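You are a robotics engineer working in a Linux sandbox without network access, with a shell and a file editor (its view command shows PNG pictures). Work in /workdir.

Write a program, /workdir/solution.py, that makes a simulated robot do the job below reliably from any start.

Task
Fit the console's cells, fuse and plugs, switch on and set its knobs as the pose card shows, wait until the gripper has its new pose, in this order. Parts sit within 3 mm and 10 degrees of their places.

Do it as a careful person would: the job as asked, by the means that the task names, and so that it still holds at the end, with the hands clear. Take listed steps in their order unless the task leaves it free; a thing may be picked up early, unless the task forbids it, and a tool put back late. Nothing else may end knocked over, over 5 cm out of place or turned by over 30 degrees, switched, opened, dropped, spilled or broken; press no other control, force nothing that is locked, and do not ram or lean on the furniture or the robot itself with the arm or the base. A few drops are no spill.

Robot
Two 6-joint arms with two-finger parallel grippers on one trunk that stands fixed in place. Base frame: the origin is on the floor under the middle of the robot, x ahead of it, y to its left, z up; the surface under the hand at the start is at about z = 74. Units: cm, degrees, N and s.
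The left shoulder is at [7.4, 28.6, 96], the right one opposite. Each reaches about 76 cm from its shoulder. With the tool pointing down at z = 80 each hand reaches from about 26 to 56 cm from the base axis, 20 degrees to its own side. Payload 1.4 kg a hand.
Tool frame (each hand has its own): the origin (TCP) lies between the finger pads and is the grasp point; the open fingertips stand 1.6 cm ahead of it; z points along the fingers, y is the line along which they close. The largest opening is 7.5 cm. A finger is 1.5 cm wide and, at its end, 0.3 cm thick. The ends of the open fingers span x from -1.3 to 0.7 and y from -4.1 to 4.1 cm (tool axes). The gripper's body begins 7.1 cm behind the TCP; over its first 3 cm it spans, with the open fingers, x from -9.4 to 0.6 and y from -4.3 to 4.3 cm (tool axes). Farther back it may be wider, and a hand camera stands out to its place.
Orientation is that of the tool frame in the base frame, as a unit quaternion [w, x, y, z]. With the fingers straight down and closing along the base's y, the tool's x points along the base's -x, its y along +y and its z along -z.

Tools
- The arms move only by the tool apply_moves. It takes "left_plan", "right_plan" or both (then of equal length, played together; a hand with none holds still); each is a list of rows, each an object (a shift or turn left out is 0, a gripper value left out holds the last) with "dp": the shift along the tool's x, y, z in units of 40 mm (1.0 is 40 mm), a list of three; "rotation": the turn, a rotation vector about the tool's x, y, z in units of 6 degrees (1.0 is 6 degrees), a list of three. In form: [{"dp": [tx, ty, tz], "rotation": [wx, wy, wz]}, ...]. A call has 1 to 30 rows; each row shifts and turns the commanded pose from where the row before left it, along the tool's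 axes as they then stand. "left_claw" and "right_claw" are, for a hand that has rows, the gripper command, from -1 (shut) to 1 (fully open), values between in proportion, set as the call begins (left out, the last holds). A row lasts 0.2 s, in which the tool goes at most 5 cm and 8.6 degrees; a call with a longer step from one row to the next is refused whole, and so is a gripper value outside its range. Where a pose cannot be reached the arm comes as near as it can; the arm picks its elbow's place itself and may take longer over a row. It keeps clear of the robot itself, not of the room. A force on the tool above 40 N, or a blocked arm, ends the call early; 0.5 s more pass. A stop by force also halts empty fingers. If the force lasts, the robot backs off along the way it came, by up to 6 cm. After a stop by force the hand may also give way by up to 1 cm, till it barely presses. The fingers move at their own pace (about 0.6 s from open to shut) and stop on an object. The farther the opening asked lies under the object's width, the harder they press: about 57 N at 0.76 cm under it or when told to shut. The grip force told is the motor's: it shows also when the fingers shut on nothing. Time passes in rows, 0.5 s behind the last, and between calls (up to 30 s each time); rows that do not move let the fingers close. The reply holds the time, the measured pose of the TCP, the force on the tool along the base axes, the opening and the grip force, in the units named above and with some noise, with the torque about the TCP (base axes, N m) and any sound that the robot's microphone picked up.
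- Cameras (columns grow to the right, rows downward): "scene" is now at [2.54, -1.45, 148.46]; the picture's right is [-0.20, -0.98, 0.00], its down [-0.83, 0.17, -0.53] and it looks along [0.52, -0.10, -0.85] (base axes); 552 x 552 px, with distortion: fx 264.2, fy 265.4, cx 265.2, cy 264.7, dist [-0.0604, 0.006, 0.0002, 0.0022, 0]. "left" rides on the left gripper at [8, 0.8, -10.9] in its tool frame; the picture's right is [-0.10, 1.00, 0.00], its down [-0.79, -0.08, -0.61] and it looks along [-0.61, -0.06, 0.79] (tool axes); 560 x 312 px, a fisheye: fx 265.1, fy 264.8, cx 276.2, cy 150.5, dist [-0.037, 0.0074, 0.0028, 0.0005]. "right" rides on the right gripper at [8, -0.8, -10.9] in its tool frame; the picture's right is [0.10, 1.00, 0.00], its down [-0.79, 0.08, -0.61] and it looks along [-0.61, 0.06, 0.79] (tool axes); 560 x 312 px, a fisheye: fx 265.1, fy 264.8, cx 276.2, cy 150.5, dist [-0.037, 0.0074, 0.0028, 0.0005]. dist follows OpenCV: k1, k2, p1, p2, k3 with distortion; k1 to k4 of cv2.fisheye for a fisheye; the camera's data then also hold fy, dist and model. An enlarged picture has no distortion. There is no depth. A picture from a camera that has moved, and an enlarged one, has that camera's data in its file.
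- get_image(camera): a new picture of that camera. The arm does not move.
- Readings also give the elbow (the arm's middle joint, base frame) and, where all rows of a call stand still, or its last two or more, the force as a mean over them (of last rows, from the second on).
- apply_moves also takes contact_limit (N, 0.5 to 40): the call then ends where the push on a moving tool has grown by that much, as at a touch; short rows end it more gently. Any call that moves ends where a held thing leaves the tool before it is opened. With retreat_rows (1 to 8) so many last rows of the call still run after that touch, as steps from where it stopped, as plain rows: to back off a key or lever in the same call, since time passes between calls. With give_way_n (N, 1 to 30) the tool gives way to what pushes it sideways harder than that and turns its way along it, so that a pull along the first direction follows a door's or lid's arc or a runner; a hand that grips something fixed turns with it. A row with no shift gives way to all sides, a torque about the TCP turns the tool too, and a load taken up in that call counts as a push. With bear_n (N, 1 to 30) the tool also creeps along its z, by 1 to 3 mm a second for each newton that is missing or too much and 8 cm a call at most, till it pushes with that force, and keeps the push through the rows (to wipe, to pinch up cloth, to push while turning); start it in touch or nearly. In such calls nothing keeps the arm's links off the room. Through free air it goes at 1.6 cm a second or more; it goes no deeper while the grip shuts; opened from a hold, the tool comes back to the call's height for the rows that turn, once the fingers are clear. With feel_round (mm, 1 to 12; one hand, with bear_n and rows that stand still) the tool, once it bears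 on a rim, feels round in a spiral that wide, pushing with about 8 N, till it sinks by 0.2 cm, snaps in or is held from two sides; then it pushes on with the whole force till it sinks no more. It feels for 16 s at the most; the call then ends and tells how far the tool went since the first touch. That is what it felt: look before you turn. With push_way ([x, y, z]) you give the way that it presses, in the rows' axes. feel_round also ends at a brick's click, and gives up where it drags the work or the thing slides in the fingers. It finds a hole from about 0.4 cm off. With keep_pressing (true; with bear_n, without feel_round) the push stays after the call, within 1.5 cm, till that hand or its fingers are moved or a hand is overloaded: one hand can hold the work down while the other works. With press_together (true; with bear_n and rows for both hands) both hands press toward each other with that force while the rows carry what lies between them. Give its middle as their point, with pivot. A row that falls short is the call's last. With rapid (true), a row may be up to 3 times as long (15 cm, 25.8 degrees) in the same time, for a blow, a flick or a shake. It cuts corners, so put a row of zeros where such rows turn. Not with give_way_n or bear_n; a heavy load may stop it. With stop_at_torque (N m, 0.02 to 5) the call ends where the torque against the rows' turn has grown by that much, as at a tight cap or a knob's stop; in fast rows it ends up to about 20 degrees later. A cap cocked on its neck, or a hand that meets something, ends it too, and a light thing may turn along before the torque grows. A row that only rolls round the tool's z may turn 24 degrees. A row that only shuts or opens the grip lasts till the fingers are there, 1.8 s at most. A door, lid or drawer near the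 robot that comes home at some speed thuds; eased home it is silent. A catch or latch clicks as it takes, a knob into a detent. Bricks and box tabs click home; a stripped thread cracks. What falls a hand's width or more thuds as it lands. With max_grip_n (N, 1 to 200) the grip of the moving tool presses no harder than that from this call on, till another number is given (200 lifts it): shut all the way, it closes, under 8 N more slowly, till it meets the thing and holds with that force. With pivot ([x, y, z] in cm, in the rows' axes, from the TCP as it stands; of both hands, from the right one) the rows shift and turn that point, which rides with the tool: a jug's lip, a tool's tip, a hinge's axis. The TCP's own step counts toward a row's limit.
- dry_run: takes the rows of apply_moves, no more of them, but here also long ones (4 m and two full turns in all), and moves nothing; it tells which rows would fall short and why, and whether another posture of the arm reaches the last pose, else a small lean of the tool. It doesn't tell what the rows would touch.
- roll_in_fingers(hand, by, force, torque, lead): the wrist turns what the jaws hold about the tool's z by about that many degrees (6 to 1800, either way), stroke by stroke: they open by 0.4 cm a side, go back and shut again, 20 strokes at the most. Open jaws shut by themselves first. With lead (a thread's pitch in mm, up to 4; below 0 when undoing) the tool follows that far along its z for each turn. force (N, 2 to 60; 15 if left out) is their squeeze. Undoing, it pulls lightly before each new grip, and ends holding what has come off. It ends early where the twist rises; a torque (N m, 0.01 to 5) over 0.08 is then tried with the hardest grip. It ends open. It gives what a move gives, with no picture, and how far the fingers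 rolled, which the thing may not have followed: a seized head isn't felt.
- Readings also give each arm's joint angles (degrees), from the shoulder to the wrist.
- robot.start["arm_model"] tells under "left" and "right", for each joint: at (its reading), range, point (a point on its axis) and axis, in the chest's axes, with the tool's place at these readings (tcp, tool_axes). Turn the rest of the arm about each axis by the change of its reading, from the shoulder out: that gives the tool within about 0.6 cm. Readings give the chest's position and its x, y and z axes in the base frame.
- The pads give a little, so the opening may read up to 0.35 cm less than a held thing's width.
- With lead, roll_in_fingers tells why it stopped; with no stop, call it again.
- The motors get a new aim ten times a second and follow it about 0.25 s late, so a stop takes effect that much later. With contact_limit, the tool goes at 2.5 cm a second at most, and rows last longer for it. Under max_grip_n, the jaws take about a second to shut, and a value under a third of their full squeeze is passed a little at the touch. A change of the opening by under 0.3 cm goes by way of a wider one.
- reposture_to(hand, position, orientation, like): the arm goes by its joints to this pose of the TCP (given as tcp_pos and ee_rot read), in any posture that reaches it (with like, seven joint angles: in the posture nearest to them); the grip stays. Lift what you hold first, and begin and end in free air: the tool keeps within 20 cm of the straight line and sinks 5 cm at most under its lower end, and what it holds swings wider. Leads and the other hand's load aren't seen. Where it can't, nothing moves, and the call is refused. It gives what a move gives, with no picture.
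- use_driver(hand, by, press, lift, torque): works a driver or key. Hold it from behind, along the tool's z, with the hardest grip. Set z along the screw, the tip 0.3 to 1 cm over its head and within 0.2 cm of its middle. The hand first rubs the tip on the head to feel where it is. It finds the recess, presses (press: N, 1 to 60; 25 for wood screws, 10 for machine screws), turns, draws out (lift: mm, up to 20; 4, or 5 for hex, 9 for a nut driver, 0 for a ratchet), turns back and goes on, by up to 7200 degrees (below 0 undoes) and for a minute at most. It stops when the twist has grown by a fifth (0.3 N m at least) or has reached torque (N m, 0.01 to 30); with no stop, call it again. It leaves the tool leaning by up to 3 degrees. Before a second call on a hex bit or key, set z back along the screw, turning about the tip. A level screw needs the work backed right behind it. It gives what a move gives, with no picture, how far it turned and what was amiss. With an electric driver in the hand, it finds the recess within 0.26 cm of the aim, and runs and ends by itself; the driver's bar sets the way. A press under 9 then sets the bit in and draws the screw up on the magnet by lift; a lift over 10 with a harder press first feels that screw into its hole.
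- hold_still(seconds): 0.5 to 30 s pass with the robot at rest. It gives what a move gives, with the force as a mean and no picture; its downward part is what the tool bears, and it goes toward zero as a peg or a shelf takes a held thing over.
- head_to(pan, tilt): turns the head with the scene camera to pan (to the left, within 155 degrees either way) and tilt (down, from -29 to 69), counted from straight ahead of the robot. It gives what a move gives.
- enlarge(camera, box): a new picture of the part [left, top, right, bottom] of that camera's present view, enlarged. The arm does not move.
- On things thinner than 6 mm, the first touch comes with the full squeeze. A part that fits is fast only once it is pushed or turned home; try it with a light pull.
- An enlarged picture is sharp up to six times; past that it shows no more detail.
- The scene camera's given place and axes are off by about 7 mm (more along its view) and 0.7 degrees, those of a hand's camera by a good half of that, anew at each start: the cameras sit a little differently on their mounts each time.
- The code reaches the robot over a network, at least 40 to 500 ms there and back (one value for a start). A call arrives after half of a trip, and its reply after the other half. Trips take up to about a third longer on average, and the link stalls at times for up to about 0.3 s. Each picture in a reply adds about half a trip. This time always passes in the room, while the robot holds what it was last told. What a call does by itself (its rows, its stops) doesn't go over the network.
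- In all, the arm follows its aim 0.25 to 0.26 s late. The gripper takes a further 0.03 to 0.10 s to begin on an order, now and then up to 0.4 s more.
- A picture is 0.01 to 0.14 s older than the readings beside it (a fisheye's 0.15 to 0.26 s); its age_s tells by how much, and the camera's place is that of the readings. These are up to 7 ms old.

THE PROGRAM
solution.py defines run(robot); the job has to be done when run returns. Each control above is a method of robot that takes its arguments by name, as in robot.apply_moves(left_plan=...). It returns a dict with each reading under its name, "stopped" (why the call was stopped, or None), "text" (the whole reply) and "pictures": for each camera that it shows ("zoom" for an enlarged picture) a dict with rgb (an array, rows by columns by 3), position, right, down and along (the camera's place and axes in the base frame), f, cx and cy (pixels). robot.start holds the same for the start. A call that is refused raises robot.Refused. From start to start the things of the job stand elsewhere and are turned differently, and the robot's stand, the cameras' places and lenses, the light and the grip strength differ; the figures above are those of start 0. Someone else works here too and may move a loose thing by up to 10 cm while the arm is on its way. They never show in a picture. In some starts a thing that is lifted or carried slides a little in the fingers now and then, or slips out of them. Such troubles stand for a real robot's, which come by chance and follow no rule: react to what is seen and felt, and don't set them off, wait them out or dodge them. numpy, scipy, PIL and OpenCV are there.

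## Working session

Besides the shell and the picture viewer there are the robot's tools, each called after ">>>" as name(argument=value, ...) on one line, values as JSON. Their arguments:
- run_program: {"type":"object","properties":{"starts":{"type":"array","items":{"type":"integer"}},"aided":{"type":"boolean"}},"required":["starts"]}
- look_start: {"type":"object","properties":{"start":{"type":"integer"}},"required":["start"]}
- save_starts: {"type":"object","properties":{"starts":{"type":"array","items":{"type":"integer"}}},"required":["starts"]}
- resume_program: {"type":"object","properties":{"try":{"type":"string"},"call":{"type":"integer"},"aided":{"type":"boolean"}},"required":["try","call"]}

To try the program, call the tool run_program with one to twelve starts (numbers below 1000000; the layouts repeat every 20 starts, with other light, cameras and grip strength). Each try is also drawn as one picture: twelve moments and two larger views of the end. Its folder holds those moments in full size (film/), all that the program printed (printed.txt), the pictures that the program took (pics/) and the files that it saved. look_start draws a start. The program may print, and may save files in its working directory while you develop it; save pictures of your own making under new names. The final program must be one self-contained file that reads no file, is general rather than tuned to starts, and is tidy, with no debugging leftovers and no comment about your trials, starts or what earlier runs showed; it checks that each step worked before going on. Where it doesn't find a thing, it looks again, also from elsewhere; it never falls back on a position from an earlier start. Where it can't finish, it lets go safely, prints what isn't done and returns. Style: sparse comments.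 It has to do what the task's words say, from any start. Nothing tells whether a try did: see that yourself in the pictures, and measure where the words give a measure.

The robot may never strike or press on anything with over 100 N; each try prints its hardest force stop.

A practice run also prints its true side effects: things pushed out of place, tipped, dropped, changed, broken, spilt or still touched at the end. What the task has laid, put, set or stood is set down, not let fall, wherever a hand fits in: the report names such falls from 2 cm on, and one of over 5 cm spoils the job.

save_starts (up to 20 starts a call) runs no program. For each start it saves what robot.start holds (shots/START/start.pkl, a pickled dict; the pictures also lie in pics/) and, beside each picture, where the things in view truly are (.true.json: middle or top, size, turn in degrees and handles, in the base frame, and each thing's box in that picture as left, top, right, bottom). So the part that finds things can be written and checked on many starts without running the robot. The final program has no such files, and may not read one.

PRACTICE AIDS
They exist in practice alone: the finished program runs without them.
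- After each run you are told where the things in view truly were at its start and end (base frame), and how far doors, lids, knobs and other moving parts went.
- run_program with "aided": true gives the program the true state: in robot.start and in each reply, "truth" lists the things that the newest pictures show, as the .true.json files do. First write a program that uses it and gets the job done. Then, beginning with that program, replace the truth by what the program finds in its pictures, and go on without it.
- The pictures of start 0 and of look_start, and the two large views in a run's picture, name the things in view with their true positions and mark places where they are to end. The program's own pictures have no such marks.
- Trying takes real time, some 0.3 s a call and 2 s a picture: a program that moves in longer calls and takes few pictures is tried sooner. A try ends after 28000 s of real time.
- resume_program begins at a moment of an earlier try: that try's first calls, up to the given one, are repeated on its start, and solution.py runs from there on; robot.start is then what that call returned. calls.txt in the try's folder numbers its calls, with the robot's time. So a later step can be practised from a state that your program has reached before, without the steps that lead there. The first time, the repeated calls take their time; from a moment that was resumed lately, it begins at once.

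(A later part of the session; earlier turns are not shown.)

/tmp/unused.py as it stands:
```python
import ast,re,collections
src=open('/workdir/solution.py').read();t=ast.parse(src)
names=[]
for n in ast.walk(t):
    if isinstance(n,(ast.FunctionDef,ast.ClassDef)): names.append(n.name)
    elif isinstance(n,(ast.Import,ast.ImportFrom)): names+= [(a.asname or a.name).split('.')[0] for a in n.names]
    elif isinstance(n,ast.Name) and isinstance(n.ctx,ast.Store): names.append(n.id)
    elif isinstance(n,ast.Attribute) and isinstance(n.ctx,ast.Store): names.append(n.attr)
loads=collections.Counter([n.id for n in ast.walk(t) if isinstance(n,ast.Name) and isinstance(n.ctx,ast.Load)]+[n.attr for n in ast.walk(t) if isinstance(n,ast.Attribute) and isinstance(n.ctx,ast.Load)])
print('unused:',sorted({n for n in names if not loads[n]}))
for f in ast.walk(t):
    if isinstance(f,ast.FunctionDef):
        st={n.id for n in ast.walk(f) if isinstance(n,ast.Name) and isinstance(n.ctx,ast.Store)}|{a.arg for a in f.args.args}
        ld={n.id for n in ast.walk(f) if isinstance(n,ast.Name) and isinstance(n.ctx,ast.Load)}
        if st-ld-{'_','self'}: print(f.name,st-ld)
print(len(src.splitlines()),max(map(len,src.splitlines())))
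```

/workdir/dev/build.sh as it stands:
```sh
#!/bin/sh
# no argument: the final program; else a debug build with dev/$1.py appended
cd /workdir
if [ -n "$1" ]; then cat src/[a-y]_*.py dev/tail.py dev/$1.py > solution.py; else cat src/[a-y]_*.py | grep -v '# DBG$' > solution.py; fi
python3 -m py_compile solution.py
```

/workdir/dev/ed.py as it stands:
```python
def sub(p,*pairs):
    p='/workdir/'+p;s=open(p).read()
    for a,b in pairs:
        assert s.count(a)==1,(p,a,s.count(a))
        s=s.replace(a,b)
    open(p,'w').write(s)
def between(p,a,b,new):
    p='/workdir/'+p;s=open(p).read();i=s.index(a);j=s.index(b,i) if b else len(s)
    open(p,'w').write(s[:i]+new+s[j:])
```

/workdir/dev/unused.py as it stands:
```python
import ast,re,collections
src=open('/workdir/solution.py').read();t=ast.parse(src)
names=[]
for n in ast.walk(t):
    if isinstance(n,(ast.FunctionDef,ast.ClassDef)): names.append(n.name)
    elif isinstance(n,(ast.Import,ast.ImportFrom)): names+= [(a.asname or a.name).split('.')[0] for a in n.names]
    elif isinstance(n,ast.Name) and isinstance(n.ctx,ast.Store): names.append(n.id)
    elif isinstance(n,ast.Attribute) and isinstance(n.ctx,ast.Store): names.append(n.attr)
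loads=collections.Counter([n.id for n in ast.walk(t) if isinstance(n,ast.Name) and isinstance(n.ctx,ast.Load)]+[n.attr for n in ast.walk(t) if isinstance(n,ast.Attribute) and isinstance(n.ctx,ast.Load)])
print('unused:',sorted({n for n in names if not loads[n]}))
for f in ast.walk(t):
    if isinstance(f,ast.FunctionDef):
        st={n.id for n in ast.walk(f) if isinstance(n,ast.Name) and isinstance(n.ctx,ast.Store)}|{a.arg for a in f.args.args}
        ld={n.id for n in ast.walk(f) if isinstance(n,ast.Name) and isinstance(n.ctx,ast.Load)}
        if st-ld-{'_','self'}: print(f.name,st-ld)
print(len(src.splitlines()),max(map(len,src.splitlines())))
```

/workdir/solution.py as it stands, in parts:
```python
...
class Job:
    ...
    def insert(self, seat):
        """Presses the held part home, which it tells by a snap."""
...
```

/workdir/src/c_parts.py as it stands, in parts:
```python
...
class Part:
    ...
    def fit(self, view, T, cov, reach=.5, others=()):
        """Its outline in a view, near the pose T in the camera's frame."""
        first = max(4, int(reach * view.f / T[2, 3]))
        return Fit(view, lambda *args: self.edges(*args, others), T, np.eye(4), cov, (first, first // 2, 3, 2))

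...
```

>>> run_program(starts=[3,4,7,8])

```text
start 3: the program ran to its end; ended at 419 s after 323 calls; force stops 0; side effects: none; picture: runs/031_start3/film.png
truly, at the start (base frame, cm): console cell middle [39.3, -26.6, 76.0], turned -135.0 degrees; console cell middle [36.1, -23.4, 76.0], turned 45.0 degrees; console cell middle [32.9, -20.2, 76.0], turned -135.0 degrees; console cell middle [29.8, -17.0, 76.0], turned -135.0 degrees; console fuse middle [60.1, 10.6, 75.9], turned -135.0 degrees; red servo plug middle [53.1, -17.3, 76.4], turned -135.0 degrees; yellow servo plug middle [47.2, -23.3, 76.4], turned -135.0 degrees; green servo plug middle [56.1, -14.4, 76.4], turned -135.0 degrees; blue servo plug middle [50.1, -20.3, 76.4], turned -135.0 degrees; trainer arm middle [77.9, 5.5, 77.9], turned 45.0 degrees; console switch middle [38.0, -12.1, 78.7], turned to -12.0 degrees (shut -12.0, open 12.0); claw dial middle [41.9, -8.4, 79.4], turned to 54.0 degrees (shut 0.0, open 270.0); roll dial middle [46.2, -4.2, 79.4], turned to 135.0 degrees (shut 0.0, open 270.0); lift dial middle [50.4, 0.1, 79.4], turned to 0.0 degrees (shut 0.0, open 270.0); blue wiping cloth middle [34.4, -46.8, 75.4], its own corners [[35.5, -63.6, 74.1], [49.1, -50.3, 74.1], [32.1, -31.7, 74.1], [20.5, -42.4, 74.1]], 45% lying open; servo console middle [49.1, -6.0, 77.3], turned -135.0 degrees
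truly, at the end (base frame, cm): console cell middle [39.3, -26.6, 76.0], turned -135.0 degrees; console cell middle [36.1, -23.4, 76.0], turned 45.0 degrees; console cell middle [32.9, -20.2, 76.0], turned -135.0 degrees; console cell middle [29.8, -17.0, 76.0], turned -135.0 degrees; console fuse middle [60.9, 9.7, 75.4], turned -135.0 degrees; red servo plug middle [61.0, -0.7, 79.8], turned -135.0 degrees; yellow servo plug middle [58.6, -3.1, 79.8], turned -134.0 degrees; green servo plug middle [56.2, -5.5, 79.8], turned -135.0 degrees; blue servo plug middle [53.8, -7.9, 79.8], turned -134.0 degrees; trainer arm middle [77.9, 5.5, 77.9], turned 45.0 degrees; blue wiping cloth middle [34.4, -46.8, 75.4], its own corners [[35.5, -63.6, 74.1], [49.1, -50.3, 74.1], [32.1, -31.7, 74.1], [20.5, -42.4, 74.1]], 45% lying open; console switch middle [38.0, -12.1, 78.7], turned to -12.0 degrees (shut -12.0, open 12.0); claw dial middle [41.9, -8.4, 79.4], turned to 54.0 degrees (shut 0.0, open 270.0); pan dial middle [54.7, 4.3, 79.4], turned to 54.0 degrees (shut 0.0, open 270.0); lift dial middle [50.4, 0.1, 79.4], turned to 0.0 degrees (shut 0.0, open 270.0); roll dial middle [46.2, -4.2, 79.4], turned to 135.0 degrees (shut 0.0, open 270.0)
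truly, parts that move: console switch turns from -12 (shut) to 12 (open) degrees: -12 at the start, -12 to -12 on the way, -12 at the end; claw dial turns from 0 (shut) to 270 (open) degrees: 54 at the start, 54 to 54 on the way, 54 at the end; roll dial turns from 0 (shut) to 270 (open) degrees: 135 at the start, 135 to 135 on the way, 135 at the end; lift dial turns from 0 (shut) to 270 (open) degrees: 0 at the start, 0 to 0 on the way, 0 at the end; pan dial turns from 0 (shut) to 270 (open) degrees: 54 at the start, 54 to 54 on the way, 54 at the end
Trying again: dropped fuse 0.21
Trying again: the fuse is not where it was
fuse not done the fuse is not where it was
Trying again: dropped red plug 0.23
red plug done
Trying again: dropped yellow plug -0.48
yellow plug done
Trying again: dropped green plug -0.07
green plug done
Trying again: dropped blue plug -0.45
blue plug done

start 4: the program ran to its end; ended at 356 s after 311 calls; force stops 0; side effects: none; picture: runs/031_start4/film.png
truly, at the start (base frame, cm): console cell middle [39.3, -26.6, 76.0], turned -135.0 degrees; console cell middle [36.1, -23.4, 76.0], turned 45.0 degrees; console cell middle [32.9, -20.2, 76.0], turned -135.0 degrees; console cell middle [29.8, -17.0, 76.0], turned -135.0 degrees; console fuse middle [60.1, 10.6, 75.9], turned -135.0 degrees; red servo plug middle [53.1, -17.3, 76.4], turned -135.0 degrees; yellow servo plug middle [47.2, -23.3, 76.4], turned -135.0 degrees; green servo plug middle [56.1, -14.4, 76.4], turned -135.0 degrees; blue servo plug middle [50.1, -20.3, 76.4], turned -135.0 degrees; trainer arm middle [77.9, 5.5, 77.9], turned 45.0 degrees; console switch middle [38.0, -12.1, 78.7], turned to -12.0 degrees (shut -12.0, open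 12.0); claw dial middle [41.9, -8.4, 79.4], turned to 54.0 degrees (shut 0.0, open 270.0); roll dial middle [46.2, -4.2, 79.4], turned to 135.0 degrees (shut 0.0, open 270.0); lift dial middle [50.4, 0.1, 79.4], turned to 0.0 degrees (shut 0.0, open 270.0); blue wiping cloth middle [34.4, -46.8, 75.4], its own corners [[35.5, -63.6, 74.1], [49.1, -50.3, 74.1], [32.1, -31.7, 74.1], [20.5, -42.4, 74.1]], 45% lying open; servo console middle [49.1, -6.0, 77.3], turned -135.0 degrees
truly, at the end (base frame, cm): console cell middle [39.3, -26.6, 76.0], turned -135.0 degrees; console cell middle [36.1, -23.4, 76.0], turned 45.0 degrees; console cell middle [32.9, -20.2, 76.0], turned -135.0 degrees; console cell middle [29.8, -17.0, 76.0], turned -135.0 degrees; console fuse middle [58.2, 8.0, 75.8], turned 57.0 degrees; red servo plug middle [61.0, -0.7, 79.8], turned -135.0 degrees; yellow servo plug middle [58.6, -3.1, 79.8], turned -135.0 degrees; green servo plug middle [56.2, -5.5, 79.8], turned -136.0 degrees; blue servo plug middle [53.8, -7.9, 79.8], turned -135.0 degrees; trainer arm middle [77.9, 5.5, 77.9], turned 45.0 degrees; blue wiping cloth middle [34.4, -46.8, 75.4], its own corners [[35.5, -63.6, 74.1], [49.1, -50.3, 74.1], [32.1, -31.7, 74.1], [20.5, -42.4, 74.1]], 45% lying open; console switch middle [38.0, -12.1, 78.7], turned to -12.0 degrees (shut -12.0, open 12.0); claw dial middle [41.9, -8.4, 79.4], turned to 54.0 degrees (shut 0.0, open 270.0); pan dial middle [54.7, 4.3, 79.4], turned to 54.0 degrees (shut 0.0, open 270.0); lift dial middle [50.4, 0.1, 79.4], turned to 0.0 degrees (shut 0.0, open 270.0); roll dial middle [46.2, -4.2, 79.4], turned to 135.0 degrees (shut 0.0, open 270.0)
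truly, parts that move: console switch turns from -12 (shut) to 12 (open) degrees: -12 at the start, -12 to -12 on the way, -12 at the end; claw dial turns from 0 (shut) to 270 (open) degrees: 54 at the start, 54 to 54 on the way, 54 at the end; roll dial turns from 0 (shut) to 270 (open) degrees: 135 at the start, 135 to 135 on the way, 135 at the end; lift dial turns from 0 (shut) to 270 (open) degrees: 0 at the start, 0 to 0 on the way, 0 at the end; pan dial turns from 0 (shut) to 270 (open) degrees: 54 at the start, 54 to 54 on the way, 54 at the end; trainer turntable turns from -68 (shut) to 68 (open) degrees: 40.5 at the start, 40.5 to 40.5 on the way, 40.5 at the end
Trying again: dropped fuse -0.27
Trying again: no fuse is in sight
fuse not done the fuse is out of reach
Trying again: dropped red plug 0.29
red plug done
Trying again: dropped yellow plug -0.21
yellow plug done
Trying again: dropped green plug 0.47
green plug done
Trying again: dropped blue plug -0.08
blue plug done

start 7: the program ran to its end; ended at 474 s after 333 calls; force stops 0; side effects: none; picture: runs/031_start7/film.png
truly, at the start (base frame, cm): console cell middle [39.3, -26.6, 76.0], turned -135.0 degrees; console cell middle [36.1, -23.4, 76.0], turned 45.0 degrees; console cell middle [32.9, -20.2, 76.0], turned -135.0 degrees; console cell middle [29.8, -17.0, 76.0], turned -135.0 degrees; console fuse middle [60.1, 10.6, 75.9], turned -135.0 degrees; red servo plug middle [53.1, -17.3, 76.4], turned -135.0 degrees; yellow servo plug middle [47.2, -23.3, 76.4], turned -135.0 degrees; green servo plug middle [56.1, -14.4, 76.4], turned -135.0 degrees; blue servo plug middle [50.1, -20.3, 76.4], turned -135.0 degrees; trainer arm middle [77.9, 5.5, 77.9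], turned 45.0 degrees; console switch middle [38.0, -12.1, 78.7], turned to -12.0 degrees (shut -12.0, open 12.0); claw dial middle [41.9, -8.4, 79.4], turned to 54.0 degrees (shut 0.0, open 270.0); roll dial middle [46.2, -4.2, 79.4], turned to 135.0 degrees (shut 0.0, open 270.0); lift dial middle [50.4, 0.1, 79.4], turned to 0.0 degrees (shut 0.0, open 270.0); blue wiping cloth middle [34.4, -46.8, 75.4], its own corners [[35.5, -63.6, 74.1], [49.1, -50.3, 74.1], [32.1, -31.7, 74.1], [20.5, -42.4, 74.1]], 45% lying open; servo console middle [49.1, -6.0, 77.3], turned -135.0 degrees
truly, at the end (base frame, cm): console cell middle [39.3, -26.6, 76.0], turned -135.0 degrees; console cell middle [36.1, -23.4, 76.0], turned 45.0 degrees; console cell middle [32.9, -20.2, 76.0], turned -135.0 degrees; console cell middle [29.8, -17.0, 76.0], turned -135.0 degrees; console fuse middle [62.8, 12.4, 75.8], turned 29.0 degrees; red servo plug middle [61.0, -0.7, 79.8], turned -135.0 degrees; yellow servo plug middle [58.6, -3.1, 79.8], turned -135.0 degrees; green servo plug middle [56.2, -5.5, 79.8], turned -135.0 degrees; blue servo plug middle [53.8, -7.9, 79.8], turned -135.0 degrees; trainer arm middle [77.9, 5.5, 77.9], turned 45.0 degrees; blue wiping cloth middle [34.4, -46.8, 75.4], its own corners [[35.5, -63.6, 74.1], [49.1, -50.3, 74.1], [32.1, -31.7, 74.1], [20.5, -42.4, 74.1]], 45% lying open; console switch middle [38.0, -12.1, 78.7], turned to -12.0 degrees (shut -12.0, open 12.0); claw dial middle [41.9, -8.4, 79.4], turned to 54.0 degrees (shut 0.0, open 270.0); pan dial middle [54.7, 4.3, 79.4], turned to 54.0 degrees (shut 0.0, open 270.0); lift dial middle [50.4, 0.1, 79.4], turned to 0.0 degrees (shut 0.0, open 270.0); roll dial middle [46.2, -4.2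, 79.4], turned to 135.0 degrees (shut 0.0, open 270.0)
truly, parts that move: console switch turns from -12 (shut) to 12 (open) degrees: -12 at the start, -12 to -12 on the way, -12 at the end; claw dial turns from 0 (shut) to 270 (open) degrees: 54 at the start, 54 to 54 on the way, 54 at the end; roll dial turns from 0 (shut) to 270 (open) degrees: 135 at the start, 135 to 135 on the way, 135 at the end; lift dial turns from 0 (shut) to 270 (open) degrees: 0 at the start, 0 to 0 on the way, 0 at the end; pan dial turns from 0 (shut) to 270 (open) degrees: 54 at the start, 54 to 54 on the way, 54 at the end; trainer turntable turns from -68 (shut) to 68 (open) degrees: 40.5 at the start, 40.5 to 40.5 on the way, 40.5 at the end; trainer boom turns from -20 (shut) to 70 (open) degrees: -20 at the start, -20 to -20 on the way, -20 at the end
Trying again: dropped fuse 0.14
Trying again: the fuse is not where it was
fuse not done the fuse is out of reach
Trying again: dropped red plug 0.40
red plug done
Trying again: dropped yellow plug 0.17
yellow plug done
Trying again: dropped green plug 0.32
green plug done
Trying again: dropped blue plug 0.42
blue plug done

start 8: the program ran to its end; ended at 504 s after 350 calls; force stops 0; side effects: none; picture: runs/031_start8/film.png
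truly, at the start (base frame, cm): console cell middle [39.3, -26.6, 76.0], turned -135.0 degrees; console cell middle [36.1, -23.4, 76.0], turned 45.0 degrees; console cell middle [32.9, -20.2, 76.0], turned -135.0 degrees; console cell middle [29.8, -17.0, 76.0], turned -135.0 degrees; console fuse middle [60.1, 10.6, 75.9], turned -135.0 degrees; red servo plug middle [53.1, -17.3, 76.4], turned -135.0 degrees; yellow servo plug middle [47.2, -23.3, 76.4], turned -135.0 degrees; green servo plug middle [56.1, -14.4, 76.4], turned -135.0 degrees; blue servo plug middle [50.1, -20.3, 76.4], turned -135.0 degrees; trainer arm middle [77.9, 5.5, 77.9], turned 45.0 degrees; claw dial middle [41.9, -8.4, 79.4], turned to 54.0 degrees (shut 0.0, open 270.0); console switch middle [38.0, -12.1, 78.7], turned to -12.0 degrees (shut -12.0, open 12.0); roll dial middle [46.2, -4.2, 79.4], turned to 135.0 degrees (shut 0.0, open 270.0); lift dial middle [50.4, 0.1, 79.4], turned to 0.0 degrees (shut 0.0, open 270.0); servo console middle [49.1, -6.0, 77.3], turned -135.0 degrees; pan dial middle [54.7, 4.3, 79.4], turned to 54.0 degrees (shut 0.0, open 270.0)
truly, at the end (base frame, cm): console cell middle [39.3, -26.6, 76.0], turned -135.0 degrees; console cell middle [36.1, -23.4, 76.0], turned 45.0 degrees; console cell middle [32.9, -20.2, 76.0], turned -135.0 degrees; console cell middle [29.8, -17.0, 76.0], turned -135.0 degrees; console fuse middle [59.3, 11.6, 75.4], turned -135.0 degrees; red servo plug middle [61.0, -0.7, 79.8], turned -135.0 degrees; yellow servo plug middle [58.6, -3.1, 79.8], turned -135.0 degrees; green servo plug middle [56.2, -5.4, 79.8], turned -135.0 degrees; blue servo plug middle [53.8, -7.8, 79.8], turned -135.0 degrees; trainer arm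 middle [77.9, 5.5, 77.9], turned 45.0 degrees; blue wiping cloth middle [34.4, -46.8, 75.4], its own corners [[35.5, -63.6, 74.1], [49.1, -50.3, 74.1], [32.1, -31.7, 74.1], [20.5, -42.4, 74.1]], 45% lying open; console switch middle [38.0, -12.1, 78.7], turned to -12.0 degrees (shut -12.0, open 12.0); claw dial middle [41.9, -8.4, 79.4], turned to 54.0 degrees (shut 0.0, open 270.0); pan dial middle [54.7, 4.3, 79.4], turned to 54.0 degrees (shut 0.0, open 270.0); lift dial middle [50.4, 0.1, 79.4], turned to 0.0 degrees (shut 0.0, open 270.0); roll dial middle [46.2, -4.2, 79.4], turned to 135.0 degrees (shut 0.0, open 270.0)
truly, parts that move: claw dial turns from 0 (shut) to 270 (open) degrees: 54 at the start, 54 to 54 on the way, 54 at the end; console switch turns from -12 (shut) to 12 (open) degrees: -12 at the start, -12 to -12 on the way, -12 at the end; roll dial turns from 0 (shut) to 270 (open) degrees: 135 at the start, 135 to 135 on the way, 135 at the end; lift dial turns from 0 (shut) to 270 (open) degrees: 0 at the start, 0 to 0 on the way, 0 at the end; pan dial turns from 0 (shut) to 270 (open) degrees: 54 at the start, 54 to 54 on the way, 54 at the end
Trying again: dropped fuse -0.16
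Trying again: the fuse is not where it was
fuse not done the fuse is not where it was
Trying again: dropped red plug 0.30
red plug done
Trying again: dropped yellow plug -0.15
yellow plug done
Trying again: dropped green plug 0.27
green plug done
Trying again: dropped blue plug 0.36
blue plug done
```

```bash
cd /workdir && rm -rf keep/src_v7 && cp -r src keep/src_v7 && dev/build.sh && cp solution.py keep/final_v7.py && python3 dev/unused.py && diff keep/final_v6.py solution.py; grep -n "DBG\|log(\|keep(\|TAG\|open(\|pickle\|truth" solution.py
```

```text
unused: ['_']
1336 137
64,67d63
< def moved(T, step):
<     return frame(rot(step[3:]) @ T[:3, :3], T[:3, 3] + step[:3])
< 
< 
399c395
< # How a part may lie otherwise than thought: on the table, and between the fingers.
---
> # How a part may lie otherwise than thought: on the table, after a fall, and between the fingers.
400a397
> LEANING = np.diag([.15, .15, .1, .2, .03, .06]) ** 2
433c430
<         self.name, self.T, self.member, self.astray = name, T, tint(colour), False
---
>         self.name, self.T, self.member, self.astray, self.sight = name, T, tint(colour), False, UP
444a442,448
>     def perched(self, view, others):
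>         """The like for a part that leans on top of its stand; the pose is upright, as the jaws will set it."""
>         T = view.T @ shift(*(self.rest + self.entry - self.T[2, 3]) * self.sight) @ self.T
>         middle = shift(*self.shape.mean(0))
>         fit = Fit(view, lambda *args: self.edges(*args, others), T @ middle, inv(middle), LEANING, (30, 15, 15, 6, 3, 2))
>         return T @ shift(*fit.x[:3]), fit.share * (norm(fit.x[:3]) < .35)
> 
1033a1038
>             part.sight = (eye - place) / (eye[2] - place[2])
1035c1040
<                 place[:] = eye + (place - eye) * (Cell.flat - eye[2]) / (place[2] - eye[2])
---
>                 place += part.sight * (Cell.flat - place[2])
1087a1093,1096
>             if self.tries and not isinstance(part, Cell) and (part.astray or share < .65):
>                 perched = part.perched(view, self.loose)
>                 if part.astray or perched[1] > max(.55, share + .15):
>                     (T, share), part.astray = perched, True
1192a1202,1203
>         if isinstance(part, Plug) and self.tries % 2:
>             part.T[:3, :3] = seat[:3, :3]  # from afar, a leaning plug can seem turned
159:    return -2 * np.log(rgb.min(-1) + .04)
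263:    got, want = np.log(line[:, :-8] / white), np.log(paint)
265:    neutral = np.exp(-(np.log(white.max(2) / white.min(2)) / .5) ** 2)
407:        logs = np.log(rgb + .03) / 1.5 ** .5
```

```bash
cd /workdir && python3 - <<'E'
import sys;sys.path.insert(0,'dev')
from ed import *
sub('src/c_parts.py',('"""The like for a part that leans on top of its stand; the pose is upright, as the jaws will set it."""','"""Its pose if it leans on top of its stand, made upright as the jaws will make it; and the share of edges that fit."""'))
E
rm -rf keep/src_v7 && cp -r src keep/src_v7 && dev/build.sh && cp solution.py keep/final_v7.py && md5sum solution.py && tail -18 solution.py
```

```text
fc1b319113efe1643cd8db13a3695c8f  solution.py
                print('Trying again:', trouble)
                self.back_off()
                self.loose.clear()


def run(robot):
    job = Job(robot)
    steps = job.steps()
    try:
        while steps:
            job.persist(steps[0][1])
            steps.pop(0)
        print('Done.')
    except Exception as error:
        print('Stopped: %s. Not done: %s.' % (error, ', '.join(name for name, _ in steps)))
        with suppress(Exception):
            job.back_off()
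            job.use(None)
```

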